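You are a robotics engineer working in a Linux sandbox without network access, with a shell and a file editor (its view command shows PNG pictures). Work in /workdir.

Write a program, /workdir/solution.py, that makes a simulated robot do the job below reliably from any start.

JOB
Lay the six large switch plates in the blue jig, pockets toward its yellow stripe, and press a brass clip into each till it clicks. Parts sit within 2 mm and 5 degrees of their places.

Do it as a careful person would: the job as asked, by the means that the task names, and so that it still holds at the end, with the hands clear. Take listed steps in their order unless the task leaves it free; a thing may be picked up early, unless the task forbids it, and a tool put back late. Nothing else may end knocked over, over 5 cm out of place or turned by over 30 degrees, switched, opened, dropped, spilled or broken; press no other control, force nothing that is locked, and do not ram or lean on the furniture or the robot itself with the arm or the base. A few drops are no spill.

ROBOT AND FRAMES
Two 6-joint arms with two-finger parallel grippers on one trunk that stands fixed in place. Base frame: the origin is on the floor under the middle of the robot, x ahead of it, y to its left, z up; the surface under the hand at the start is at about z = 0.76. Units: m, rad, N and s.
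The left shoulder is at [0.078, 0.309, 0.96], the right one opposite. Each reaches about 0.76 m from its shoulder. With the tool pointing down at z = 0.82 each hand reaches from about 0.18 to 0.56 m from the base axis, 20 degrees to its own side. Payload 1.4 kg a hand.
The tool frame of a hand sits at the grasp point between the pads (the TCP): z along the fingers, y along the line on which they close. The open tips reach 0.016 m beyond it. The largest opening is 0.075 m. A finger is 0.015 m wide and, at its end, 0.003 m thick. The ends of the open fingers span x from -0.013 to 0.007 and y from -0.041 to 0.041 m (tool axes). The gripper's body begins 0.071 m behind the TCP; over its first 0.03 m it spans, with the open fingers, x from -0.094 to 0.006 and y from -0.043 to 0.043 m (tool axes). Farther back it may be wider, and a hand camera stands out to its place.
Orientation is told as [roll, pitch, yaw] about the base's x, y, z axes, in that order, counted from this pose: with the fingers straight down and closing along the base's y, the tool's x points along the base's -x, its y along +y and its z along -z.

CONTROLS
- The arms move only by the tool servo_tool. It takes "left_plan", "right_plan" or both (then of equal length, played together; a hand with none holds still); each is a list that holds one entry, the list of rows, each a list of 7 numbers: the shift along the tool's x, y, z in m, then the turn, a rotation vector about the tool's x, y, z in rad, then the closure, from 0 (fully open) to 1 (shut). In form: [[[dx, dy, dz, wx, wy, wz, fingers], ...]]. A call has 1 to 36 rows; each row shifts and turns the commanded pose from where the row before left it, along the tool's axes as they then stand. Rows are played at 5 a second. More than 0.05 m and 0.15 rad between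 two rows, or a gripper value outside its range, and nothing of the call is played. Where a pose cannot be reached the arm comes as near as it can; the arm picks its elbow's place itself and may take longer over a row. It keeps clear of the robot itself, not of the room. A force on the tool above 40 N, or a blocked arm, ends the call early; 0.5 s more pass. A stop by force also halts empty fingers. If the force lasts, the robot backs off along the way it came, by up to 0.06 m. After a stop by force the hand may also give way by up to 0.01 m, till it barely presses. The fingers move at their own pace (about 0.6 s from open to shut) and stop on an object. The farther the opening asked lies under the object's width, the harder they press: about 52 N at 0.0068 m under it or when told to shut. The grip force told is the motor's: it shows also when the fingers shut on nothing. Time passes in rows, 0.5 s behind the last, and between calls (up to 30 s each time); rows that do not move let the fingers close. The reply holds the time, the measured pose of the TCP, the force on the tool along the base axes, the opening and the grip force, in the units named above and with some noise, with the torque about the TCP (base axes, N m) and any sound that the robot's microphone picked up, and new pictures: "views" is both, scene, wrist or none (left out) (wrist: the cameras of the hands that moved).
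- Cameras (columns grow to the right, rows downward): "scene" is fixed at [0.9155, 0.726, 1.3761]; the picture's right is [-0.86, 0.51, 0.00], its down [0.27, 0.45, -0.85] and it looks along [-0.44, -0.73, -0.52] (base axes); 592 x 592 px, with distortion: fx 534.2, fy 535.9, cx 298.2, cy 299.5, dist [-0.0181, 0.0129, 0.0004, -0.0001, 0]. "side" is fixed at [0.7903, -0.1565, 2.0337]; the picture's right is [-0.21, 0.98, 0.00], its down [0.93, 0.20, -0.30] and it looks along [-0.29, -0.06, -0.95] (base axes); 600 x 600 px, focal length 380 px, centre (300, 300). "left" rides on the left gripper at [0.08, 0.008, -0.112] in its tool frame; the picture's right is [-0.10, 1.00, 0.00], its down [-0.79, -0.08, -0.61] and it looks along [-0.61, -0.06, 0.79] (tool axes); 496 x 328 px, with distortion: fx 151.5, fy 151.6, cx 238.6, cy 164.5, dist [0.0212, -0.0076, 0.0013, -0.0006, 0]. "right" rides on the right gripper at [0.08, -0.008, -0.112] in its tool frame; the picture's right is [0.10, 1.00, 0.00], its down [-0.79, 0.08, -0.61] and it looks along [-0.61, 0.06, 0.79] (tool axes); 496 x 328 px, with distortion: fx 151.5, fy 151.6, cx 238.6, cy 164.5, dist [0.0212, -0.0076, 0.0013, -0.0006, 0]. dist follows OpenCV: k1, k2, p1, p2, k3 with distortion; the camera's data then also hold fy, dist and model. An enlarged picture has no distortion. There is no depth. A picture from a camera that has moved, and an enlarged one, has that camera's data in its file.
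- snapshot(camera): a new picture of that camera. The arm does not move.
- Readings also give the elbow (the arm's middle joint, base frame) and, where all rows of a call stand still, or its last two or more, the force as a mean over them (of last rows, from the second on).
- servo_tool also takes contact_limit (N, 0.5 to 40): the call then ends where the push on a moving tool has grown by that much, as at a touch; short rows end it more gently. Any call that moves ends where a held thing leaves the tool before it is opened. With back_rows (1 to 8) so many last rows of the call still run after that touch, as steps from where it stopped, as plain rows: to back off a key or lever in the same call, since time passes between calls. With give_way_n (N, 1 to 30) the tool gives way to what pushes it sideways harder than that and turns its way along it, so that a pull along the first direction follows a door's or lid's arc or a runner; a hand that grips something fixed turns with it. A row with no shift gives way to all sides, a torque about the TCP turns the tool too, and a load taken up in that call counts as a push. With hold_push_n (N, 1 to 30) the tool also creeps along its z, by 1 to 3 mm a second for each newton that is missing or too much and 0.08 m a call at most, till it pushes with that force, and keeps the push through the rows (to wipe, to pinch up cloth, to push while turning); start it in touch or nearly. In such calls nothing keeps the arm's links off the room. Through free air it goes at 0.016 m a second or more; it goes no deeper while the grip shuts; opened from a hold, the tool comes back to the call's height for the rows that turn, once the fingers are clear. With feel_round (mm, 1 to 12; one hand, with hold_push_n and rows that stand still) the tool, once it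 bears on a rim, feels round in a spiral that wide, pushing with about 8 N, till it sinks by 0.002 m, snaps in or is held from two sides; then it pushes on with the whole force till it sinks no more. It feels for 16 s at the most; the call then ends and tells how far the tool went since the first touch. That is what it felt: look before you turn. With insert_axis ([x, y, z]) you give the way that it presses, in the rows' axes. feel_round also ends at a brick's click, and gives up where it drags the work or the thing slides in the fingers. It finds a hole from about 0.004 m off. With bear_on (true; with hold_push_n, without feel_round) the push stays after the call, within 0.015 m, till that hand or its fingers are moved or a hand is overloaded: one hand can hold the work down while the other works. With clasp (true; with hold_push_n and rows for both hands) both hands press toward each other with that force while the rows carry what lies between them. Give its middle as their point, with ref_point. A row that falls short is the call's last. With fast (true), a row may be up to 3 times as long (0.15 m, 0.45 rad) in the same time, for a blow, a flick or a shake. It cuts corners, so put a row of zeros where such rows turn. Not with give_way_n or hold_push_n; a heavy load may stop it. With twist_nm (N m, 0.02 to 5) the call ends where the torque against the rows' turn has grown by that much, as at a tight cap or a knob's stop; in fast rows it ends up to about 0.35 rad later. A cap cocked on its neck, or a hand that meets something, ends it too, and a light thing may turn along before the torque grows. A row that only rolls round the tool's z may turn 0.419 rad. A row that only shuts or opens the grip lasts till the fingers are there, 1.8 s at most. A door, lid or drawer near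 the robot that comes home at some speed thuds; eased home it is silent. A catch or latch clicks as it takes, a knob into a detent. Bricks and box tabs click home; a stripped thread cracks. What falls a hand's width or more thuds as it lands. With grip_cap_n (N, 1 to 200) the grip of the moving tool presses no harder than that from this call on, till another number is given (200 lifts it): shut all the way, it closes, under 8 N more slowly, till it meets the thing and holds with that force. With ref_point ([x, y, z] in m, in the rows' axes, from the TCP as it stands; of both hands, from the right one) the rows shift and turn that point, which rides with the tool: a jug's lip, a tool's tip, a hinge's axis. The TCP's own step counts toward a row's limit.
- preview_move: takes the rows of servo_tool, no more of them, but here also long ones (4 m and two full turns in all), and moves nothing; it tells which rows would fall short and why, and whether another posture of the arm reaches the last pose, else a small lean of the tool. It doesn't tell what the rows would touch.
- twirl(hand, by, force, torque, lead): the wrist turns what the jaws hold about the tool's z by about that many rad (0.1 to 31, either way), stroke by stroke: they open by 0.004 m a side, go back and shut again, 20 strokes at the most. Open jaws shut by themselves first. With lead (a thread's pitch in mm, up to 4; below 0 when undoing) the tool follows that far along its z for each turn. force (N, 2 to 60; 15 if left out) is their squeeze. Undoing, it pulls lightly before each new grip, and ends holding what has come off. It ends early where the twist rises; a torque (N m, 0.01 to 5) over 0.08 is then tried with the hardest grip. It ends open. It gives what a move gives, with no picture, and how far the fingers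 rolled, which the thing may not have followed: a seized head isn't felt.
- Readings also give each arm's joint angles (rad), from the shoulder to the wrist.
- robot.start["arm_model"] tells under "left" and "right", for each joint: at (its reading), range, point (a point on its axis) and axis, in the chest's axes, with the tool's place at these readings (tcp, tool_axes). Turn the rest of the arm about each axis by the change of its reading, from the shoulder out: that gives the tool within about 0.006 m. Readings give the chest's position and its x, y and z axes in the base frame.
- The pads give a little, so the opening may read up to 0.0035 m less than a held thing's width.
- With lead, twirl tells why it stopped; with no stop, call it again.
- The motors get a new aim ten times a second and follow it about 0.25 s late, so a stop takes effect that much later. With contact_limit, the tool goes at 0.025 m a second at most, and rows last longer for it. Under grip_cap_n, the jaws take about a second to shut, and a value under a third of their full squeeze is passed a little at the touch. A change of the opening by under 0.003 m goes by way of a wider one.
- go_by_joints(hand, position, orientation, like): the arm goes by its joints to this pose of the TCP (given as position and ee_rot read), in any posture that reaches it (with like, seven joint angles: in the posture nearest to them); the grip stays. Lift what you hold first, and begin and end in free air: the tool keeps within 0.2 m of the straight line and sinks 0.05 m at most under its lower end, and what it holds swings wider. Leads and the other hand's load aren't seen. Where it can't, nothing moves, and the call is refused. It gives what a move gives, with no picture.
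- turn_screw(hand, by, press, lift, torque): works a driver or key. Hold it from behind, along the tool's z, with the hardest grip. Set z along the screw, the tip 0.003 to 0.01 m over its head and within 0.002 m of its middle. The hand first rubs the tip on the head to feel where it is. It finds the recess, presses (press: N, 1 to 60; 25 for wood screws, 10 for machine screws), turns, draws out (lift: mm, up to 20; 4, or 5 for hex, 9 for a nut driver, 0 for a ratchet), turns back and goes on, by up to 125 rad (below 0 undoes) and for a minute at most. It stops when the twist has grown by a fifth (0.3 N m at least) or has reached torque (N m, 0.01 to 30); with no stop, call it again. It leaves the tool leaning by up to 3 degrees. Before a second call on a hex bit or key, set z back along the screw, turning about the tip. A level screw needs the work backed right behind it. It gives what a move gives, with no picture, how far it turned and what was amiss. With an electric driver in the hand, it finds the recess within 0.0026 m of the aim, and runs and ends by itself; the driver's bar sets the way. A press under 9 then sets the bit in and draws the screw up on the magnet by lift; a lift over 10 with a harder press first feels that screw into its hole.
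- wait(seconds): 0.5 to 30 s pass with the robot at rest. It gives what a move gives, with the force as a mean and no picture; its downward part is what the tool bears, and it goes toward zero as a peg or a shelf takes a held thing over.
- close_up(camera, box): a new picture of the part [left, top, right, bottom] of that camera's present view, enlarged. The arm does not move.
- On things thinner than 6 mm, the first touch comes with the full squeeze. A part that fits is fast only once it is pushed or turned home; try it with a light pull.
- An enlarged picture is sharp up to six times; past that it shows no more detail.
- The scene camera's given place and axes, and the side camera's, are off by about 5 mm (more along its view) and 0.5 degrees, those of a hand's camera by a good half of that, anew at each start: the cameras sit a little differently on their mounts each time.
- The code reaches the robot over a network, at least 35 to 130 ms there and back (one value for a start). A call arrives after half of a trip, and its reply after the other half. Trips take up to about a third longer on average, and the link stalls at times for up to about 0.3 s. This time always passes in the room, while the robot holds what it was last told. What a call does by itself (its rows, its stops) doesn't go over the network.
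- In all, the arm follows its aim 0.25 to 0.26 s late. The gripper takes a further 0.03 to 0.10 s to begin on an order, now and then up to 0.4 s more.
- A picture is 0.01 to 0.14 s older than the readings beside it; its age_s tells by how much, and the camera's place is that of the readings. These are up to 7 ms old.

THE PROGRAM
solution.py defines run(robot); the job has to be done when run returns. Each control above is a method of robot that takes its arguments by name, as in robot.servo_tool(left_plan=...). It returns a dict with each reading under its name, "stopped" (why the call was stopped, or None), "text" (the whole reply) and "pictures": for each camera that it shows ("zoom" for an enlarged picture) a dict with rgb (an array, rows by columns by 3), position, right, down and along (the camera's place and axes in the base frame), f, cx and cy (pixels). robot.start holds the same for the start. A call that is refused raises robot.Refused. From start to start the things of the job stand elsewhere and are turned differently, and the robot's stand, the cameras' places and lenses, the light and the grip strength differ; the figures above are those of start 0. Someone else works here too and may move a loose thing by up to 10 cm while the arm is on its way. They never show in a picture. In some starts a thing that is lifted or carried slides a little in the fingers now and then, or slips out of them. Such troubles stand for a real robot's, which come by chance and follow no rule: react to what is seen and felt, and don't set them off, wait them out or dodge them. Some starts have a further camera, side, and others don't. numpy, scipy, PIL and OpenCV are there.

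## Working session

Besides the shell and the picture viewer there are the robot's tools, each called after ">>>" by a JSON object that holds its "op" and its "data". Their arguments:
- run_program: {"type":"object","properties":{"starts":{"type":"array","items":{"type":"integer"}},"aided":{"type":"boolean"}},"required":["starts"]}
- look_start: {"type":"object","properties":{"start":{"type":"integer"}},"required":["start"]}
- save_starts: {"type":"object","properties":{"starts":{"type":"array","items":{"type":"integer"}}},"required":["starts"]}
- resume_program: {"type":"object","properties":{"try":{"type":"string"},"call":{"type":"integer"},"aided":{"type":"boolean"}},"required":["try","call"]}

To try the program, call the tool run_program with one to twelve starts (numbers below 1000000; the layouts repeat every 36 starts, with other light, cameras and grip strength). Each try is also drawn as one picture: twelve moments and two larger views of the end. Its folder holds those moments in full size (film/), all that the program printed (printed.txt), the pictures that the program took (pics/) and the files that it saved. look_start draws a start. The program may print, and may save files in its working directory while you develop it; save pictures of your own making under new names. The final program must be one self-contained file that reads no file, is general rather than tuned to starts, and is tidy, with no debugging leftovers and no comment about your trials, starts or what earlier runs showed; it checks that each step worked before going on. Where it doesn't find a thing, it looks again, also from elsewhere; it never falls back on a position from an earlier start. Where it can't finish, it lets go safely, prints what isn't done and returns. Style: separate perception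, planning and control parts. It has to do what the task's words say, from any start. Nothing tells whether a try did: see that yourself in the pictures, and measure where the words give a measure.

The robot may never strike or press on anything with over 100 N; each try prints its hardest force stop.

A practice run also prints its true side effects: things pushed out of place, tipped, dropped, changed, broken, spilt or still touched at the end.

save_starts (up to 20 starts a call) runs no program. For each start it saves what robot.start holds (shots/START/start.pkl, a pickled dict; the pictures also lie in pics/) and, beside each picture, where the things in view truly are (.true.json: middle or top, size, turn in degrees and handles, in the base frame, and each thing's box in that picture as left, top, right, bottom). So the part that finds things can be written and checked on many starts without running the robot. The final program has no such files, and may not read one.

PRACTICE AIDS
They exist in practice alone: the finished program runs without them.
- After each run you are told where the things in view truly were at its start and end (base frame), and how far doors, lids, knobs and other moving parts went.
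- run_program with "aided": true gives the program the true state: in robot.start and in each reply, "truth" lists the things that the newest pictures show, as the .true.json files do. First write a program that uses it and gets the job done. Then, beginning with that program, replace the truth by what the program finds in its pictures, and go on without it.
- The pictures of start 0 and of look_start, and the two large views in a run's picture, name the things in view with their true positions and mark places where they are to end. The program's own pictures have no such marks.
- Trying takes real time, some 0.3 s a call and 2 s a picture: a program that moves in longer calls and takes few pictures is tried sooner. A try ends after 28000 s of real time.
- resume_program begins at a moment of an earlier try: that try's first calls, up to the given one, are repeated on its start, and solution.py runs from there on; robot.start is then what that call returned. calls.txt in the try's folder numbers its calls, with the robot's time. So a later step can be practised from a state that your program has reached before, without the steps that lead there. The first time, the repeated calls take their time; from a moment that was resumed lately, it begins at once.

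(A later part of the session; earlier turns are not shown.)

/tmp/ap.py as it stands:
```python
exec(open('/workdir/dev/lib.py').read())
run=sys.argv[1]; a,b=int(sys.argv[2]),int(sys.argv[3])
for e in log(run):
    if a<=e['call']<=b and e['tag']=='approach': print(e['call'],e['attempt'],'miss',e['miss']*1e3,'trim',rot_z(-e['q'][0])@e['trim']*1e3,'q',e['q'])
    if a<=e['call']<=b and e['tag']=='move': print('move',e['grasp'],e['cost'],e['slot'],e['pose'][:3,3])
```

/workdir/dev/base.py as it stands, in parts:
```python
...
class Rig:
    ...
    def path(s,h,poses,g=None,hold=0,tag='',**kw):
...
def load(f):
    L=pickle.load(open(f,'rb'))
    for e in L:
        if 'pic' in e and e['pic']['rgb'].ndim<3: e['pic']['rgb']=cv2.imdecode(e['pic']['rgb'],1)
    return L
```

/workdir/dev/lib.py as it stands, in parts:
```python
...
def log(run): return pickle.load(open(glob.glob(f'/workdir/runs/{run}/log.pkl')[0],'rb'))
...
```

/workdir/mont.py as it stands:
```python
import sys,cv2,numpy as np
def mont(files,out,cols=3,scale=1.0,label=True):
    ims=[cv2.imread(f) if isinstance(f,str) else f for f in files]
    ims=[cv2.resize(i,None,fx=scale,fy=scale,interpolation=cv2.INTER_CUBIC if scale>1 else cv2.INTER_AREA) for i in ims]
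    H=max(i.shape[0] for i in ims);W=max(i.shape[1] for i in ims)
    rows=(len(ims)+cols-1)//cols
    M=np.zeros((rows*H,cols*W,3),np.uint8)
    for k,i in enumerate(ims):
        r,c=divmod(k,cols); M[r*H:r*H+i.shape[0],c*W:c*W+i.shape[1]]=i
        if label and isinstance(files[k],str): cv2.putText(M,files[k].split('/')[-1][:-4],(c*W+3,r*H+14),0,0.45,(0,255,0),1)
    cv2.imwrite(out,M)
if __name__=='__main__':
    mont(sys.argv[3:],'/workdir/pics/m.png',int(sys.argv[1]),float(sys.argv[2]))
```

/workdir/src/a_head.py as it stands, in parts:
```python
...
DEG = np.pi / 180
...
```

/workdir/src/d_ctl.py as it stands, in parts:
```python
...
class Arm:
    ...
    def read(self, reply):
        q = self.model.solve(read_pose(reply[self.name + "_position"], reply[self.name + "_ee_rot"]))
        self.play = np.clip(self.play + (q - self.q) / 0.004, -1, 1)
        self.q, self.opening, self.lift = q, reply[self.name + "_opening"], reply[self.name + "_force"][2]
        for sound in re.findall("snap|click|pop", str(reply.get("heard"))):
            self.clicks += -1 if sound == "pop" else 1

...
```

```bash
cd /workdir && for s in 98 111 95 74; do echo "=== $s"; OMP_NUM_THREADS=1 python3 dev/trace.py 026_start$s | grep -B1 -A2 SETBACK | cut -c1-900; done; cat /tmp/pops.py
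```

```text
=== 98
245 t531 plate r q0 t21 a0 g8.0 [0.532 -0.112 0.758]>5 hov 0.87[-1.1 -1.0 -0.9] a fl-1.7 a a a grip[-2.2 -1.1 0.2] o-1.0 h0.63[1.2 0.0 0.1][-1 -10 -1] j0.93[-0.5 -0.4 -1.8] a a a h0.59 j0.76[-0.6 0.0 -2.2] IN[-0.9 -3.7 2.5] ol3.0/6 h0.62 a a a a h0.59 j0.80[-0.6 0.1 -2.1] IN[-0.5 -4.1 2.7] ol3.0/6 h0.65 a h0.53 j0.85[-0.8 -0.1 -2.0] IN[5.7 -3.1 3.4] ol3.0/6 h0.68 a a a h0.56 j0.84[-1.2 0.3 -2.1] IN[6.0 -4.1 3.8] ol3.0/6 
  291 SETBACK the plate does not go into its seat CHK4 insp0.83[0.6 -0.9 -0.9][-62 -2 12] ol0.6/8 
307 t689 plate l q0 t0 a0 g8.0 [0.278 0.098 0.762]>5 hov 0.98[-2.3 -2.6 -0.0] a fl-1.5 a a grip[0.6 0.5 1.2] o-0.5 h0.76 a a h0.71 IN[0.5 0.3 0.3] CHK5 insp0.76[-0.5 0.3 0.4][-20 24 -4] ol0.6/8 
331 t747 plate r q2 t21 a0 g8.0 [0.595 -0.459 0.758]>[0.50 -0.28] hov 0.97[0.4 0.3 -0.5] a a fl-1.7 a grip[-1.3 -0.5 -0.1] o-1.2 
=== 111
188 t397 plate r q0 t21 a0 g8.0 [0.538 -0.041 0.757]>4 hov 0.98[0.0 -1.2 0.2] a a fl-2.0 a a a grip[-1.6 -1.1 0.9] o-0.9 h0.76 a a a h0.76 j0.96[-0.5 0.7 -1.6] IN[1.3 -3.1 3.0] ol2.9/6 h0.65 a a h0.79 IN[-0.1 -2.5 3.0] ol2.3/6 h0.68 a a h0.65 IN[1.5 -0.5 1.5] ol2.3/6 h0.76 a a h0.65 IN[1.4 -0.6 1.8] ol2.3/6 
  233 SETBACK the plate does not go into its seat CHK3 insp0.85[0.8 -0.3 -0.5][-18 5 0] ol0.4/8 
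249 t548 plate l q0 t0 a0 g8.0 [0.282 0.066 0.763]>5 hov 1.00[-2.2 -2.8 -0.3] a fl-1.7 a grip[-0.3 0.4 -0.5] o-1.3 h0.97 a a h0.85 IN[-0.3 0.5 1.2] CHK5 insp0.91[0.1 0.2 -0.0][-7 -4 -5] ol0.5/8 
272 t603 plate r q1 t21 a0 g8.0 [0.594 -0.327 0.757]>4 hov 0.99[-2.5 0.3 -2.2] a a fl0.2 a grip[2.2 -0.6 0.5] o-0.7 h0.95 a a h0.98 IN[-1.7 -3.8 2.9] ol3.0/4 h0.95 a a h1.00 IN[-4.6 -3.1 2.6] ol3.0/5 h0.98 a a h0.83 j0.90[1.0 -1.8 -0.7] IN[0.4 1.7 -0.7] CHK4 insp0.86[0.3 -0.3 0.5][11 1 -4] ol0.5/8 
=== 95
201 t428 plate r q1 t21 a0 g8.0 [0.531 -0.062 0.759]>4 hov 0.99[0.2 -2.1 0.2] a fl-2.3 a grip[-2.6 -3.3 -0.5] o-0.9 h0.98[0.0 1.4 0.0][17 -6 7] j0.93[0.6 -2.5 -1.0] a a h0.98 j0.96[0.1 -2.2 -1.1] IN[-1.0 -2.4 2.5] CHK4 insp0.76[0.3 -1.1 -0.7][-161 4 -2] ol2.8/8 CHK4 insp0.43[0.8 0.1 0.1][3 -18 8] ol3.0/8 CHK4 insp0.54[0.2 -1.0 0.7][-16 -15 -2] ol3.0/8 CHK4 insp0.65[0.5 0.1 0.5][64 -34 11] ol3.0/8 
  229 SETBACK the plate does not sit in its seat CHK3 insp0.91[0.6 -0.6 -0.8][-54 -10 -0] ol0.7/8 
265 t668 plate l q1 t6 a0 g8.0 [0.385 0.112 0.771]>[0.28 0.11] hov 1.00[0.9 -2.3 -0.2] a grip[0.1 0.4 1.8] o-0.9 
282 t717 plate l q0 t0 a0 g8.0 [0.280 0.110 0.763]>5 hov 1.00[-1.8 1.4 0.9] a fl-1.8 a grip[0.2 -1.2 0.1] o-0.7 h1.00 a a h0.91 IN[-0.3 0.5 1.1] CHK5 insp0.91[-0.4 -0.1 0.4][-10 2 -1] ol0.7/8 
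--
483 t1200 clip l q2 t0 a0 g8.0 [0.588 0.305 0.757]>3 hov 0.95[1.0 2.1 -2.4] a a a fl9.9 
  491 SETBACK the clip does not stand free on the table 
495 t1230 clip l q0 t15 a0 g8.0 [0.576 0.311 0.758]>3 hov 0.96[-1.7 0.4 -3.2] a fl-0.3 a a a a a a grip[0.0 0.8 0.4] o-1.0 h1.00[-1.2 -0.1 -0.0][-0 -13 0] a a h0.83 IN[0.6 0.4 0.5] <515 heard: snap> p10:5Nclick CHK3 insp0.61[0.4 0.6 -0.1][18 -5 6] insp0.83[0.1 0.0 0.2][-6 2 0] ol0.5/7 
522 t1297 clip l q0 t21 a0 g8.0 [0.623 0.341 0.757]>1 hov 1.00[2.9 -1.0 -4.5] a fl0.4 a a a a a a a grip[-1.9 0.9 1.9] o-1.1 h1.00 j0.57[1.0 0.4 -2.3] a a a h0.80 j0.88[-1.3 0.3 -1.8] IN[1.2 0.2 0.4] <544 heard: snap> p10:2Nclick CHK1 insp0.64[0.3 0.5 -0.2][16 -4 7] insp0.95[-0.6 -0.0 0.1][-6 23 -3] ol0.6/6 
=== 74
118 t258 plate r q0 t0 a0 g8.0 [0.467 -0.343 0.759]>0 hov 0.13[2.4 -1.6 1.5] 
  121 SETBACK the plate is not under the hand 
124 t273 plate r q0 t0 a0 g8.0 [0.510 -0.480 0.758]>1 hov 0.95[-2.1 1.6 -0.3] a a a fl-1.1 a a grip[-2.3 -0.3 -1.0] o-1.0 h0.97 j0.47[0.5 0.1 -0.3] a a h0.91 IN[-0.5 -0.4 1.5] CHK1 insp0.66[0.3 0.4 0.1][-1 5 -6] ol3.6/8 CHK1 insp0.91[0.1 0.2 0.3][30 -2 -7] ol0.3/8 
150 t336 plate r q0 t0 a0 g8.0 [0.518 -0.237 0.759]>2 hov 0.99[-0.0 -1.1 -0.3] a a fl-1.8 a grip[-1.1 0.0 1.7] o-1.0 h0.88 j0.95[0.3 -0.1 -1.6] a a h0.91 j0.91[-0.3 0.1 -1.7] IN[-0.2 -0.5 1.3] CHK2 insp0.67[0.8 -0.9 -0.4][-19 9 1] ol3.7/8 CHK2 insp0.91[-0.1 -0.0 0.0][32 -4 -1] ol0.6/8 
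  178 SETBACK a plate is no longer where it was 
182 t420 plate r q0 t0 a0 g8.0 [0.425 -0.274 0.760]>0 hov 1.00[-0.1 -0.1 -0.1] a fl-1.2 a a a grip[-0.2 -0.2 -0.9] o-1.0 h0.97 a a a a h0.85 j0.86[-0.7 -0.0 -1.7] IN[-0.9 -0.4 1.5] CHK0 insp0.91[-0.4 0.1 0.3][7 0 -5] ol0.3/8 
207 t476 plate r q1 t15 a0 g8.0 [0.540 -0.146 0.759]>5 hov 0.94[-2.1 -1.2 -1.2] a a fl-1.3 a grip[-0.1 -1.8 -0.2] o-0.8 h0.93 j1.00[0.7 -1.8 -1.8] a a h0.82 j1.00[1.1 -1.8 -0.9] IN[-0.1 1.4 -0.5] CHK5 insp0.86[0.2 0.2 0.4][9 2 -3] ol0.6/8 
--
426 t980 clip r q1 t0 a0 g8.0 [0.522 -0.104 0.758]>1 hov 0.97[1.1 -2.3 0.4] a a fl6.9 
  433 SETBACK the clip does not stand free on the table 
437 t1007 clip r q0 t15 a0 g8.0 [0.522 -0.103 0.758]>1 hov 0.95[0.3 -0.6 -1.9] a fl0.6 a a grip[-0.9 -1.6 0.2] o-1.2 h1.00 a a a h0.80 IN[0.6 -0.4 0.3] p10:4N <455 heard: snap> p16:4Nclick CHK1 insp0.64[0.3 -0.3 -0.1][-19 -6 -1] insp0.83[0.5 -0.0 0.1][2 -14 -0] ol0.3/6 
465 t1072 clip l q2 t48 a0 g8.0 [0.698 0.106 0.758]>[0.49 0.08] hov 0.95[-3.4 1.1 -4.0] a fl-1.5 a grip[0.4 0.6 -1.8] o-1.3 
exec(open('/workdir/dev/lib.py').read())
import os
for run in sorted(os.listdir('/workdir/runs')):
    if not os.path.exists(f'/workdir/runs/{run}/log.pkl') or run<'010': continue
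    try: L=log(run)
    except Exception as ex: continue
    s=[(e['call'],e['r'].get('heard')) for e in L if e['tag']=='call' and e['r'].get('heard')]
    if any(h!='snap' for _,h in s): print(run,[(c,h) for c,h in s if h!='snap'],len(s))
```

```bash
cd /workdir && OMP_NUM_THREADS=1 python3 /tmp/ap.py 026_start95 483 545; OMP_NUM_THREADS=1 python3 /tmp/ap.py 026_start74 426 445
cat > /tmp/fl.py <<'E'
exec(open('/workdir/dev/lib.py').read())
import os
rows=[]
for d in sorted(glob.glob('/workdir/runs/02[046]_start*')):
    run=os.path.basename(d)
    try: L=log(run)
    except Exception: continue
    q=None; mv=None; att=[]
    for e in L:
        if e['tag']=='approach': q=e['q']
        if e['tag']=='floor' and abs(e['rise'])>0.003: print(run,e['call'],e['kind'],'rise %.1f'%(e['rise']*1e3),'z %.4f'%e['z'],'lift',e['lift'],'tilt %.0f'%(e['tilt']/DEG),'q',q)
        if e['tag']=='move': mv=e; n=0
        if e['tag']=='inserted':
            rows.append((e['kind']=='plate',n,mv['grasp'][0],mv['grasp'][1]/DEG,q[2],q[0]*(1 if mv['arm']=='left' else -1),run,e['call'],mv['call'])); n+=1
import collections
last=collections.defaultdict(list)
for r in rows: last[(r[6],r[8])].append(r)
T=collections.defaultdict(list)
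for k,v in last.items():
    r=v[0]; T[('plate' if r[0] else 'clip', int(r[2])%2, 0 if r[3]<7 else 1 if r[3]<16 else 2, 'q>-.3' if r[4]>-.3 else 'q>-.55' if r[4]>-.55 else 'q>-.7' if r[4]>-.7 else 'q<-.7')].append(len(v))
for k in sorted(T): print(k,len(T[k]),collections.Counter(T[k]))
E
OMP_NUM_THREADS=1 python3 /tmp/fl.py; OMP_NUM_THREADS=1 python3 /tmp/pops.py | tail -8
```

```text
move (2, np.float64(0.0), np.float64(0.0), np.float64(0.008)) 1.1226275304127151 3 [0.588 0.305 0.757]
487 0 miss [-3.376  0.95  -1.518] trim [ 1.342 -1.723 -1.926] q [-0.084  1.114 -0.68  -0.544  0.005 -1.827]
488 1 miss [-1.1    0.602 -3.074] trim [-0.73  -1.104 -2.989] q [-0.084  1.104 -0.673 -0.535  0.007 -1.827]
489 2 miss [ 2.442  0.612 -2.977] trim [-1.421 -0.612 -5.141] q [-0.085  1.091 -0.647 -0.544  0.008 -1.825]
move (0, np.float64(0.2617993877991494), np.float64(0.0), np.float64(0.008)) 1.500726941130746 3 [0.576 0.311 0.758]
499 0 miss [-0.232 -1.252  0.18 ] trim [-0.675 -0.361 -3.862] q [ 0.003  1.04  -0.553 -0.724  0.234  1.02 ]
502 0 miss [-2.854 -0.622  0.376] trim [-0.675 -0.361 -3.862] q [ 0.003  1.047 -0.565 -0.725  0.228  1.013]
503 1 miss [ 3.029 -0.588  2.543] trim [-2.381 -1.023 -3.599] q [ 0.001  1.028 -0.527 -0.738  0.235  1.022]
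504 2 miss [-2.518 -0.201 -2.375] trim [-0.56  -1.567 -1.819] q [ 0.002  1.044 -0.57  -0.714  0.23   1.016]
505 3 miss [2.93  0.275 2.146] trim [-2.064 -1.807 -3.481] q [-0.     1.028 -0.528 -0.736  0.235  1.021]
506 4 miss [-1.138  0.928 -1.819] trim [-0.308 -1.485 -1.979] q [-0.001  1.036 -0.553 -0.725  0.232  1.017]
507 5 miss [0.361 0.871 0.773] trim [-1.002 -0.573 -3.252] q [ 0.001  1.036 -0.541 -0.734  0.231  1.019]
511 0 miss [4.223 3.494 6.314] trim [-0.535 -1.023 -3.252] q [-0.568  0.406  0.559 -1.528  0.032  0.583]
512 1 miss [ 1.352 -0.58   0.607] trim [2.084 2.331 1.168] q [-0.555  0.401  0.535 -1.498  0.022  0.571]
move (0, np.float64(0.3665191429188092), np.float64(0.0), np.float64(0.008)) 3.078180403976629 1 [0.623 0.341 0.757]
526 0 miss [-0.807 -1.048 -0.543] trim [ 1.028  0.434 -2.441] q [ 0.054  1.154 -0.753 -0.869  0.055  0.116]
529 0 miss [-2.84  -1.048 -1.962] trim [ 1.028  0.434 -2.441] q [ 0.055  1.15  -0.749 -0.877  0.054  0.114]
530 1 miss [ 1.47  -0.481  2.526] trim [-0.666 -0.659 -3.815] q [ 0.054  1.132 -0.704 -0.903  0.052  0.115]
531 2 miss [ 2.039 -0.254 -1.795] trim [ 0.222 -1.115 -2.046] q [ 0.053  1.136 -0.728 -0.873  0.056  0.116]
532 3 miss [-0.79   0.153 -1.317] trim [ 1.447 -1.335 -3.303] q [ 0.054  1.144 -0.737 -0.881  0.05   0.115]
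533 4 miss [ 2.375 -0.149  1.382] trim [ 0.972 -1.194 -4.225] q [ 0.053  1.135 -0.717 -0.886  0.056  0.119]
534 5 miss [-1.727  0.395 -1.304] trim [ 2.4   -1.299 -3.258] q [ 0.052  1.15  -0.748 -0.874  0.055  0.117]
535 6 miss [-1.35   0.977  0.713] trim [ 1.36  -0.936 -4.17 ] q [ 0.051  1.147 -0.736 -0.886  0.052  0.119]
539 0 miss [2.752 2.158 7.465] trim [ 1.61   0.364 -4.17 ] q [-0.774  0.535  0.403 -1.581  0.212  0.75 ]
540 1 miss [2.14  0.845 2.107] trim [3.237 2.584 1.055] q [-0.769  0.523  0.393 -1.56   0.204  0.747]
541 2 miss [1.19  0.271 0.991] trim [4.517 3.468 2.53 ] q [-0.766  0.525  0.385 -1.55   0.202  0.748]
move (1, np.float64(0.0), np.float64(0.0), np.float64(0.008)) 0.5548545783466854 1 [ 0.522 -0.104  0.758]
430 0 miss [-3.28  -1.489 -3.231] trim [-0.163  3.43   0.814] q [ 0.484  1.022 -0.508 -0.572  0.006  1.944]
431 1 miss [-0.817 -0.968 -1.238] trim [-2.209  2.219 -1.447] q [ 0.481  1.005 -0.474 -0.594  0.007  1.944]
move (0, np.float64(0.2617993877991494), np.float64(0.0), np.float64(0.008)) 1.0972747028565504 1 [ 0.522 -0.103  0.758]
441 0 miss [-0.735 -0.561 -0.744] trim [-1.119  3.846 -0.78 ] q [ 0.403  0.989 -0.447 -0.841  0.121  0.449]
444 0 miss [-0.474 -1.438  1.674] trim [-1.118  3.846 -0.78 ] q [ 0.403  0.993 -0.447 -0.84   0.126  0.449]
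445 1 miss [-1.277 -1.075  0.149] trim [-1.413  2.406  0.392] q [ 0.4    0.994 -0.456 -0.831  0.127  0.454]
020_start10 226 plate rise -3.2 z 0.7608 lift 4.0 tilt 21 q [-0.312  1.222 -0.872 -0.646  0.028  0.008]
020_start16 415 clip rise -3.5 z 0.7600 lift 3.8 tilt 21 q [ 0.04   1.127 -0.714 -0.805 -0.225 -0.437]
020_start18 253 plate rise -3.2 z 0.7577 lift 5.8 tilt 24 q [ 0.315  1.127 -0.663 -0.841 -0.047 -0.066]
020_start20 565 clip rise 6.7 z 0.7605 lift 9.6 tilt 21 q [ 0.783  1.124 -0.728 -0.692  0.261  0.776]
024_start61 243 plate rise -3.6 z 0.7554 lift 4.7 tilt 21 q [-0.311  1.283 -0.991 -0.638  0.153  0.43 ]
026_start102 304 clip rise 3.1 z 0.7593 lift 9.4 tilt 0 q [ 0.991  0.844 -0.147 -0.681  0.009 -0.497]
026_start127 207 plate rise -3.1 z 0.7576 lift 3.6 tilt 12 q [-0.075  1.021 -0.514 -0.79  -0.039 -0.057]
026_start74 432 clip rise 6.9 z 0.7584 lift 9.0 tilt 0 q [ 0.481  1.005 -0.474 -0.594  0.007  1.944]
026_start95 490 clip rise 9.9 z 0.7547 lift 8.5 tilt 0 q [-0.085  1.091 -0.647 -0.544  0.008 -1.825]
('clip', 0, 0, 'q>-.3') 93 Counter({1: 93})
('clip', 0, 1, 'q>-.3') 39 Counter({1: 37, 2: 2})
('clip', 0, 2, 'q>-.3') 22 Counter({1: 18, 2: 3, 4: 1})
('clip', 1, 0, 'q>-.3') 13 Counter({1: 12, 2: 1})
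('clip', 1, 1, 'q>-.3') 3 Counter({1: 3})
('clip', 1, 2, 'q>-.3') 16 Counter({1: 16})
('plate', 0, 0, 'q>-.3') 97 Counter({1: 95, 2: 1, 3: 1})
('plate', 0, 0, 'q>-.55') 4 Counter({1: 4})
('plate', 0, 1, 'q>-.3') 20 Counter({1: 15, 2: 3, 3: 2})
('plate', 0, 2, 'q>-.3') 13 Counter({3: 5, 4: 4, 1: 3, 2: 1})
('plate', 0, 2, 'q>-.55') 4 Counter({1: 2, 2: 1, 3: 1})
('plate', 1, 0, 'q>-.3') 35 Counter({1: 32, 2: 3})
('plate', 1, 0, 'q>-.55') 1 Counter({1: 1})
('plate', 1, 1, 'q>-.3') 9 Counter({1: 7, 2: 1, 3: 1})
('plate', 1, 1, 'q>-.55') 2 Counter({1: 2})
('plate', 1, 2, 'q>-.3') 9 Counter({1: 4, 2: 2, 3: 2, 4: 1})
('plate', 1, 2, 'q>-.55') 7 Counter({3: 3, 1: 3, 4: 1})
013_start25 [(690, 'pop'), (692, 'pop'), (696, 'pop'), (704, 'pop')] 9
019_start14 [(468, 'pop')] 6
020_start16 [(430, 'pop')] 7
026_start102 [(419, 'pop')] 8
```

```bash
cd /workdir && cat > /tmp/ins.py <<'E'
exec(open('/workdir/dev/lib.py').read())
import os
out=[]
for d in sorted(glob.glob('/workdir/runs/02[046]_start*')):
    run=os.path.basename(d)
    try: L=log(run)
    except Exception: continue
    cur=None
    for e in L:
        if e['tag']=='approach': q=e['q']
        if e['tag']=='move':
            cur=dict(run=run,mv=e,ins=[],grip=None,fl=None); out.append(cur)
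        if e['tag']=='grip' and cur: cur['grip']=e['miss']
        if e['tag']=='floor' and cur: cur['fl']=e['rise']
        if e['tag']=='inserted': cur['ins'].append((e,q))
for c in sorted([c for c in out if c['ins'] and c['mv']['kind']=='plate' and (c['mv']['grasp'][1]>8*DEG or len(c['ins'])>1)],key=lambda c:(c['mv']['grasp'][1],c['mv']['grasp'][0])):
    m=c['mv']; e,q=c['ins'][0]
    print(c['run'][:3],c['run'][9:].rjust(3),m['arm'][0],'q%d t%2.0f'%(m['grasp'][0],m['grasp'][1]/DEG),'slot',m['slot'],'xy',m['goal'][:2,3].round(2),'q',q.round(2),'gz %4.1f'%(c['grip'][2]*1e3),'n',len(c['ins']),'off',e['off'][:3].round(1),e['off'][3:].round(0),'F',e['lift'])
E
OMP_NUM_THREADS=1 python3 /tmp/ins.py
```

```text
020  10 r q0 t 0 slot 2 xy [ 0.4  -0.12] q [ 0.38  0.71  0.03 -0.77  0.1  -0.42] gz -0.0 n 2 off [ 0.6 -0.5  5.6] [-27.  14.   4.] F 5.4
026 127 r q0 t 0 slot 0 xy [ 0.39 -0.1 ] q [ 0.47  0.64  0.14 -0.95  0.06 -0.42] gz  0.7 n 3 off [ 0.4 -0.4  6.1] [-32.  15.  -2.] F 5.2
020  21 r q1 t 0 slot 1 xy [ 0.4  -0.06] q [ 0.69  0.7   0.02 -0.85  0.03  0.9 ] gz -0.2 n 2 off [ 1.7 -0.1  4.4] [-43.  19.  -1.] F 5.6
020   6 r q1 t 0 slot 2 xy [ 0.39 -0.02] q [ 0.75  0.77 -0.12 -0.81  0.07  0.79] gz -0.8 n 2 off [ 0.  -2.1  0.1] [-35.  28. -11.] F 4.2
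024  61 r q1 t 0 slot 0 xy [ 0.39 -0.16] q [ 0.48  0.55  0.28 -0.92  0.08  1.12] gz  0.5 n 2 off [ 2.9 -0.7  4.5] [-43.  13.  -0.] F 5.2
024  32 r q0 t 9 slot 1 xy [0.39 0.04] q [ 0.73  0.86 -0.26 -0.81 -0.03 -0.67] gz  0.6 n 1 off [-0.7 -0.2  1.6] [-35.  26.  -5.] F 2.6
024  66 r q0 t 9 slot 4 xy [0.39 0.01] q [ 0.7   0.79 -0.13 -0.9  -0.04 -0.72] gz -0.3 n 1 off [0.1 0.1 1.1] [-37.  21.   1.] F 4.4
024  71 r q0 t 9 slot 5 xy [0.39 0.06] q [ 0.78  0.85 -0.27 -0.87 -0.04 -0.79] gz -0.7 n 1 off [ 0.3 -0.3  0.7] [-34.  21.  -3.] F 2.7
026 100 r q0 t 9 slot 4 xy [0.39 0.01] q [ 0.69  0.81 -0.17 -0.84 -0.05 -0.69] gz -0.4 n 1 off [-0.4  0.1  1.7] [-45.  27.  -5.] F 2.3
026 102 r q0 t 9 slot 4 xy [0.39 0.01] q [ 0.69  0.8  -0.14 -0.88 -0.03 -0.72] gz  0.1 n 1 off [-0.3 -0.1  1.2] [-45.  20.  -2.] F 2.5
026 107 r q0 t 9 slot 5 xy [0.39 0.06] q [ 0.78  0.86 -0.28 -0.86 -0.04 -0.79] gz -0.6 n 1 off [ 0.6 -0.3  0.5] [-41.  18.  -4.] F 1.9
026 120 r q0 t 9 slot 2 xy [0.39 0.03] q [ 0.77  0.77 -0.12 -0.96 -0.09 -0.7 ] gz  0.3 n 2 off [-3.4 -3.3  4.2] [-53.  31.  -0.] F 3.6
024  34 r q1 t 9 slot 1 xy [ 0.44 -0.01] q [ 0.69  0.85 -0.27 -0.85  0.13  0.91] gz -0.5 n 1 off [-0.1  0.7 -0.5] [-35.  20.  -1.] F 2.4
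024  38 r q1 t 9 slot 5 xy [0.44 0.01] q [ 0.69  0.88 -0.32 -0.82  0.18  0.86] gz -0.7 n 1 off [-0.2 -0.3  0.7] [-38.  18.   2.] F 2.2
026  98 r q1 t 9 slot 3 xy [0.39 0.02] q [ 0.77  0.75 -0.06 -0.98  0.18  0.77] gz  0.8 n 3 off [-0.  -1.7 -0.3] [-24.  23.   2.] F 1.8
020  14 r q3 t 9 slot 1 xy [ 0.38 -0.17] q [ 0.28  0.44  0.47 -0.99  0.02 -1.87] gz -0.3 n 2 off [-0.3 -2.  -0.5] [-62.  20.  -3.] F 2.3
020  19 r q0 t12 slot 4 xy [0.39 0.07] q [ 0.83  0.84 -0.23 -0.95 -0.14 -0.78] gz -0.0 n 1 off [ 0.3 -0.   0.8] [-37.  14.  -0.] F 2.4
024  33 r q0 t12 slot 4 xy [0.39 0.06] q [ 0.8   0.86 -0.26 -0.9  -0.1  -0.87] gz  0.0 n 1 off [-0.1 -0.3  0.5] [-33.  17.  -6.] F 1.5
024  61 r q0 t12 slot 5 xy [0.4  0.05] q [ 0.78  0.85 -0.24 -0.9  -0.1  -0.76] gz -0.1 n 1 off [ 0.2 -0.3  0.5] [-38.  15.  -2.] F 1.7
026 127 r q0 t12 slot 4 xy [0.39 0.07] q [ 0.83  0.83 -0.24 -0.94 -0.13 -0.77] gz -1.2 n 3 off [-0.3 -1.8  3.5] [-44.  22.  -1.] F 2.8
026  97 r q0 t12 slot 5 xy [0.4  0.05] q [ 0.78  0.86 -0.27 -0.87 -0.09 -0.75] gz  0.2 n 2 off [-0.1 -3.8  4.2] [-50.  31.  -3.] F 2.7
026  98 r q0 t12 slot 4 xy [0.39 0.06] q [ 0.81  0.82 -0.19 -0.98 -0.08 -0.82] gz -0.2 n 3 off [-4.3 -7.4  3.2] [-58.  33.   4.] F 2.6
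020  21 r q1 t12 slot 4 xy [0.4  0.07] q [ 0.83  0.88 -0.3  -0.86  0.16  0.74] gz  0.9 n 1 off [0.2 0.3 0.1] [-24.  26.   7.] F 2.8
026 113 r q1 t12 slot 3 xy [0.38 0.07] q [ 0.87  0.84 -0.26 -0.96  0.15  0.64] gz -0.8 n 1 off [-0.2  0.7  2.2] [-34.  26. -13.] F 2.8
020  10 r q0 t15 slot 5 xy [0.4 0. ] q [ 0.69  0.74 -0.02 -0.98 -0.09 -0.73] gz -0.8 n 1 off [-0.6 -0.1  1.5] [-47.  21.   7.] F 3.5
020  16 r q0 t15 slot 4 xy [0.39 0.07] q [ 0.81  0.86 -0.25 -0.9  -0.16 -0.79] gz  0.5 n 1 off [ 0.4 -0.   0.8] [-38.  27.  -5.] F 2.7
020  20 r q0 t15 slot 5 xy [0.4  0.05] q [ 0.81  0.79 -0.14 -1.   -0.16 -0.82] gz -0.5 n 1 off [-0.4 -0.1  1.1] [-41.  16.  -2.] F 3.1
024  34 r q0 t15 slot 2 xy [0.44 0.03] q [ 0.72  0.87 -0.3  -0.96 -0.15 -0.66] gz -0.2 n 1 off [ 0.8 -0.2  0.3] [-42.  11.  -1.] F 2.1
024  53 r q0 t15 slot 3 xy [0.4  0.07] q [ 0.82  0.86 -0.26 -0.92 -0.14 -0.81] gz -0.4 n 1 off [0.3 0.  0.6] [-42.  21.  -4.] F 1.6
026  88 r q0 t15 slot 4 xy [0.39 0.07] q [ 0.81  0.86 -0.26 -0.88 -0.15 -0.78] gz -0.9 n 1 off [-0.1 -0.1  0.8] [-40.  17.  -4.] F 2.8
026  95 r q0 t15 slot 3 xy [0.38 0.07] q [ 0.83  0.86 -0.26 -0.92 -0.17 -0.84] gz -0.3 n 2 off [-1.7 -4.2  3.4] [-58.  22.  -0.] F 3.9
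020  14 r q1 t15 slot 3 xy [ 0.38 -0.08] q [ 0.54  0.51  0.35 -1.16  0.34  0.95] gz  0.6 n 1 off [0.1 0.8 0. ] [-35.  18.   6.] F 3.2
020  15 r q1 t15 slot 1 xy [ 0.45 -0.01] q [ 0.59  0.81 -0.17 -0.89  0.32  0.92] gz -0.5 n 1 off [ 0.1 -0.2  0.9] [-28.   9.   9.] F 2.2
024  38 r q1 t15 slot 4 xy [ 0.44 -0.04] q [ 0.57  0.73 -0.04 -1.    0.31  0.96] gz  0.1 n 1 off [0.1 0.1 0.8] [-37.  25.   2.] F 2.9
026  74 r q1 t15 slot 5 xy [0.43 0.01] q [ 0.65  0.82 -0.19 -0.95  0.28  0.89] gz -0.2 n 1 off [-0.1  1.4 -0.5] [-20.  26.   3.] F 2.2
026  74 r q1 t15 slot 4 xy [ 0.43 -0.04] q [ 0.57  0.72 -0.01 -1.02  0.31  0.97] gz  0.3 n 1 off [ 0.1 -0.4  1.1] [-33.  24.   2.] F 3.0
020  12 r q0 t18 slot 3 xy [0.39 0.07] q [ 0.88  0.81 -0.18 -1.03 -0.23 -0.78] gz  0.2 n 3 off [ 1.4 -4.2  3.2] [-45.  14.  -3.] F 3.7
026 120 r q0 t18 slot 3 xy [0.39 0.07] q [ 0.88  0.79 -0.15 -1.05 -0.24 -0.8 ] gz  0.1 n 3 off [-0.6 -3.2  4. ] [-38.  16. -13.] F 3.2
020  15 r q1 t18 slot 2 xy [0.45 0.03] q [ 0.65  0.88 -0.28 -0.92  0.35  0.86] gz -0.5 n 2 off [-1.8 -4.8  4.1] [-39.  28.  -4.] F 3.9
024  32 l q3 t18 slot 4 xy [0.39 0.16] q [-0.34  0.4   0.52 -1.17 -0.38 -1.2 ] gz -0.7 n 1 off [ 0.  -1.3 -0.1] [40. 17.  0.] F 3.7
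020  12 r q0 t21 slot 4 xy [0.39 0.11] q [ 0.98  0.86 -0.25 -1.04 -0.33 -0.87] gz  0.4 n 4 off [ 1.1 -2.8  3.4] [-44.  11.   9.] F 2.7
020  15 r q0 t21 slot 3 xy [0.45 0.07] q [ 0.77  0.92 -0.35 -0.98 -0.19 -0.76] gz -0.6 n 1 off [ 0.1 -0.1  0.4] [-27.  23.  -2.] F 1.8
020  19 r q0 t21 slot 5 xy [0.39 0.11] q [ 0.93  0.87 -0.28 -1.02 -0.28 -0.87] gz  0.8 n 3 off [-0.8 -2.3  3.3] [-50.  24.   0.] F 2.9
020   6 r q0 t21 slot 5 xy [0.39 0.1 ] q [ 0.9   0.88 -0.29 -1.   -0.22 -0.9 ] gz  0.7 n 2 off [ 0.9 -1.9  3.1] [-48.  12. -10.] F 3.2
020   6 r q0 t21 slot 4 xy [0.39 0.06] q [ 0.85  0.74 -0.04 -1.13 -0.21 -0.86] gz -1.3 n 3 off [-0.4 -1.8  3.8] [-41.   9. -11.] F 2.8
024  32 r q0 t21 slot 2 xy [0.39 0.08] q [ 0.85  0.86 -0.23 -0.98 -0.22 -0.77] gz  0.3 n 1 off [-0.7 -0.3  1.3] [-42.  22. -11.] F 2.4
024  33 r q0 t21 slot 5 xy [0.39 0.11] q [ 0.91  0.89 -0.3  -0.97 -0.25 -0.95] gz  0.3 n 2 off [-0.3 -3.2  2.8] [-52.  15.  -7.] F 1.6
024  34 r q0 t21 slot 3 xy [0.44 0.07] q [ 0.81  0.92 -0.37 -1.   -0.25 -0.73] gz -0.7 n 3 off [ 1.1 -3.3  3.2] [-53.   8.  -8.] F 3.6
024  53 r q0 t21 slot 4 xy [0.4  0.11] q [ 0.91  0.93 -0.37 -0.93 -0.25 -0.87] gz -1.2 n 1 off [0.5 0.1 0.3] [-37.   5.  -6.] F 2.3
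024  61 r q0 t21 slot 3 xy [ 0.4  -0.03] q [ 0.71  0.54  0.33 -1.28 -0.17 -0.69] gz  0.9 n 3 off [-1.3  0.3  2.3] [-52.  46.  -9.] F 3.7
024  75 r q0 t21 slot 4 xy [0.39 0.06] q [ 0.86  0.77 -0.07 -1.13 -0.27 -0.8 ] gz  0.6 n 1 off [-0.4 -0.4  0.8] [-36.  24.  -3.] F 2.4
026 111 r q0 t21 slot 4 xy [0.39 0.06] q [ 0.86  0.78 -0.1  -1.09 -0.26 -0.81] gz  0.9 n 4 off [ 1.3 -3.1  3. ] [-48.  12. -10.] F 3.4
026 120 r q0 t21 slot 4 xy [0.39 0.11] q [ 0.98  0.85 -0.25 -1.04 -0.33 -0.89] gz -0.5 n 4 off [ 2.1 -2.   2.8] [-45.   9.  -4.] F 2.0
026 127 r q0 t21 slot 5 xy [0.39 0.11] q [ 0.93  0.87 -0.28 -1.02 -0.27 -0.86] gz  1.0 n 1 off [0.3 0.1 0.6] [-36.  14.  -3.] F 3.6
026  98 r q0 t21 slot 5 xy [0.39 0.1 ] q [ 0.91  0.85 -0.24 -1.04 -0.23 -0.9 ] gz  0.2 n 4 off [-0.9 -3.7  2.5] [-45.  21.   2.] F 2.8
020  16 r q1 t21 slot 5 xy [0.39 0.11] q [ 0.83  0.91 -0.33 -0.96  0.27  0.71] gz  0.5 n 3 off [-3.  -3.   3.2] [-39.  32.   0.] F 3.1
020  21 r q1 t21 slot 5 xy [0.4  0.11] q [ 0.85  0.89 -0.3  -1.02  0.26  0.7 ] gz -0.3 n 1 off [-0.  -1.2  2.5] [-30.  27.  -3.] F 1.2
024  32 l q1 t21 slot 5 xy [0.39 0.2 ] q [-0.32  0.43  0.45 -0.91  0.26  1.9 ] gz -0.5 n 1 off [ 0.   1.4 -0.4] [45. 17. -9.] F 3.2
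024  32 r q1 t21 slot 3 xy [0.39 0.12] q [ 0.84  0.97 -0.44 -0.93  0.31  0.73] gz -0.6 n 3 off [ 0.9 -1.7  3.6] [-38.  27.  -1.] F 2.6
024  66 r q1 t21 slot 5 xy [0.39 0.06] q [ 0.75  0.76 -0.05 -1.1   0.35  0.74] gz  0.6 n 1 off [-0.3 -0.9  0.9] [-20.  15.   5.] F 3.1
024  75 r q1 t21 slot 5 xy [0.39 0.11] q [ 0.86  0.9  -0.31 -1.02  0.24  0.69] gz  0.5 n 4 off [-3.3 -1.6  2.6] [-51.  33.   1.] F 3.2
026 100 r q1 t21 slot 5 xy [0.39 0.06] q [ 0.75  0.78 -0.08 -1.06  0.31  0.77] gz  0.7 n 2 off [ 0.7 -3.2  4.4] [-42.  19.   2.] F 3.7
026 102 r q1 t21 slot 5 xy [0.39 0.06] q [ 0.75  0.77 -0.06 -1.08  0.33  0.74] gz -0.4 n 1 off [0.9 0.3 0.6] [-29.  22.   3.] F 2.2
026 111 r q1 t21 slot 4 xy [0.39 0.06] q [ 0.79  0.78 -0.08 -1.11  0.28  0.76] gz  0.5 n 3 off [-1.7 -3.8  2.9] [-41.  36.  -0.] F 3.4
026 113 r q1 t21 slot 4 xy [0.38 0.11] q [ 0.89  0.86 -0.28 -1.08  0.23  0.6 ] gz -1.2 n 3 off [-2.  -1.7  1.9] [-49.  38.  -4.] F 1.0
026  88 r q1 t21 slot 5 xy [0.39 0.11] q [ 0.83  0.9  -0.31 -0.98  0.29  0.7 ] gz  0.8 n 1 off [-0.2 -0.1  2.5] [-27.  22.  -2.] F 3.1
026  95 r q1 t21 slot 4 xy [0.38 0.11] q [ 0.86  0.92 -0.36 -0.99  0.25  0.64] gz -0.5 n 1 off [-1.  -2.4  2.5] [-45.  30.  -2.] F 2.7
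026  95 r q1 t21 slot 4 xy [0.38 0.11] q [ 0.86  0.91 -0.35 -1.    0.25  0.64] gz -0.7 n 3 off [-3.2 -1.2  2.3] [-38.  37.   0.] F 2.3
020  10 r q3 t21 slot 0 xy [ 0.4  -0.21] q [ 0.28  0.53  0.32 -0.77 -0.22 -1.89] gz  1.6 n 4 off [-0.2 -2.6  1.4] [-69.  17.  10.] F 5.2
```

```bash
cd /workdir && cat src/x7.py src/x5.py; sed -n '/^class Handling/,/def __init__/p' src/e_job.py; python3 -c "
import pickle; J=pickle.load(open('dev/jigtrue.pkl','rb')); print({k:tuple(round(float(x),3) for x in v) for k,v in J.items()})"
```

```text
# ---- a plate and a clip are tipped on purpose, then righted (development only)
LIMIT = 2000
_fit_lying = fit_lying; _fake = []
def fit_lying(picture, kind, guess):
    if not _fake: return _fit_lying(picture, kind, guess)
    fit = _fit_lying(picture, kind, kind.turned(guess, rot_x(np.pi)))
    fit.pose = kind.turned(fit.pose, rot_x(np.pi))
    return fit
def _tip(job, part):
    bench = job.bench
    job.confirm(bench.nearest_arm(part.pose[:3, 3]), part)
    part.pose = part.kind.turned(part.pose, rot_x(np.pi)); part.askew = True
    move = plan_rescue(bench.models, part, bench.obstacles(but=part), bench.free_space(part.kind))
    print('tip', part.kind.name, move and round(move.grasp.tilt / DEG))
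    _fake.append(1)
    try: job.make(move)
    finally: _fake.clear()
    bench.search(part.kind, 0)
def _work(self):
    bench = self.bench
    [self.insist(bench.calibrate, a) for a in bench.arms]; self.insist(bench.survey)
    bench.open_slots = lambda kind: list(SLOTS)
    for kind in (CLIP, PLATE):
        part = min(bench.stock(kind), key=lambda p: abs(np.hypot(*(p.pose[:3, 3] - bench.nearest_arm(p.pose[:3, 3]).model.base)[:2]) - 0.4))
        try:
            _tip(self, part)
            odd = [p for p in bench.stock(kind) if p.askew]
            print('after tip', [p.pose[:3, 2] for p in odd], bench.missing(kind), STATE['t'])
            if odd and kind is PLATE: _tip(self, odd[0])
        except Setback as s: print(s)
        for _ in range(20):
            odd = [p for p in bench.stock(kind) if p.askew]
            if not odd and not bench.leads[kind]: break
            try: self.advance(kind)
            except Setback as s: self.report(s)
        print(kind.name, 'askew left', len(odd), 'missing', bench.missing(kind), STATE['t'])
Job.work = _work

# ---- deliberate drops (development only)
import random
_bring = Handling.bring
_rng = random.Random(); _drops = []
def _dropping(self, tool, foot_z):
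    arm = self.arm
    if not _drops: _rng.seed(int(abs(arm.q).sum() * 1e6)); _drops.append(None)
    if self.move.slot is not None and _drops.count(self.kind) < 2 and len(self.bench.seated[self.kind]) >= 2 and _rng.random() < 0.6:
        _drops.append(self.kind)
        way = plan_carry(arm.model, arm.pose, tool, TABLE_Z + self.CARRY_HEIGHT[self.kind] - foot_z)
        k = max(1, len(way) - _rng.randrange(0, 5))
        arm.travel(*way[:k], rest=0)
        DBG('drop', kind=self.kind, pose=arm.pose @ self.held)
        arm.closure = 1 - (self.grasp.width + 8 * MM) / FULL_OPENING
        arm.travel(*(way[k:k + 3] or way[-1:]))
        raise Setback('dropped on purpose')
    _bring(self, tool, foot_z)
Handling.bring = _dropping
class Handling:
    """The steps by which an arm makes one move."""

    CARRY_HEIGHT = {PLATE: 0.03, CLIP: 0.036}
    SEAT_SLACK = {PLATE: 1.3 * MM, CLIP: 2.2 * MM}

    # How much lower the motors tell resting fingertips to be, and how that changes with a radian of tilt.
    FLEX, FLEX_BY_TILT = 0.4 * MM, -2.7 * MM

    def __init__(self, bench, arm, move):
{0: (0.395, -0.05), 1: (0.395, 0.1), 2: (0.445, -0.1), 3: (0.395, 0.0), 4: (0.395, 0.1), 5: (0.395, 0.05), 6: (0.395, 0.0), 7: (0.445, -0.05), 8: (0.395, 0.0), 9: (0.395, 0.1), 10: (0.395, -0.1), 11: (0.395, 0.1), 12: (0.395, 0.05), 13: (0.445, 0.05), 14: (0.395, -0.1), 15: (0.445, 0.05), 16: (0.395, 0.0), 17: (0.395, 0.05), 18: (0.395, -0.1), 19: (0.395, 0.0), 20: (0.395, -0.05), 21: (0.395, 0.0), 22: (0.395, -0.1), 23: (0.395, 0.05), 24: (0.395, 0.0), 25: (0.395, -0.05), 26: (0.395, 0.0), 27: (0.395, 0.0), 28: (0.395, -0.05), 29: (0.395, 0.1), 30: (0.395, -0.05), 31: (0.395, 0.1), 32: (0.395, 0.1), 33: (0.395, 0.0), 34: (0.445, 0.05), 35: (0.395, -0.05)}
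```

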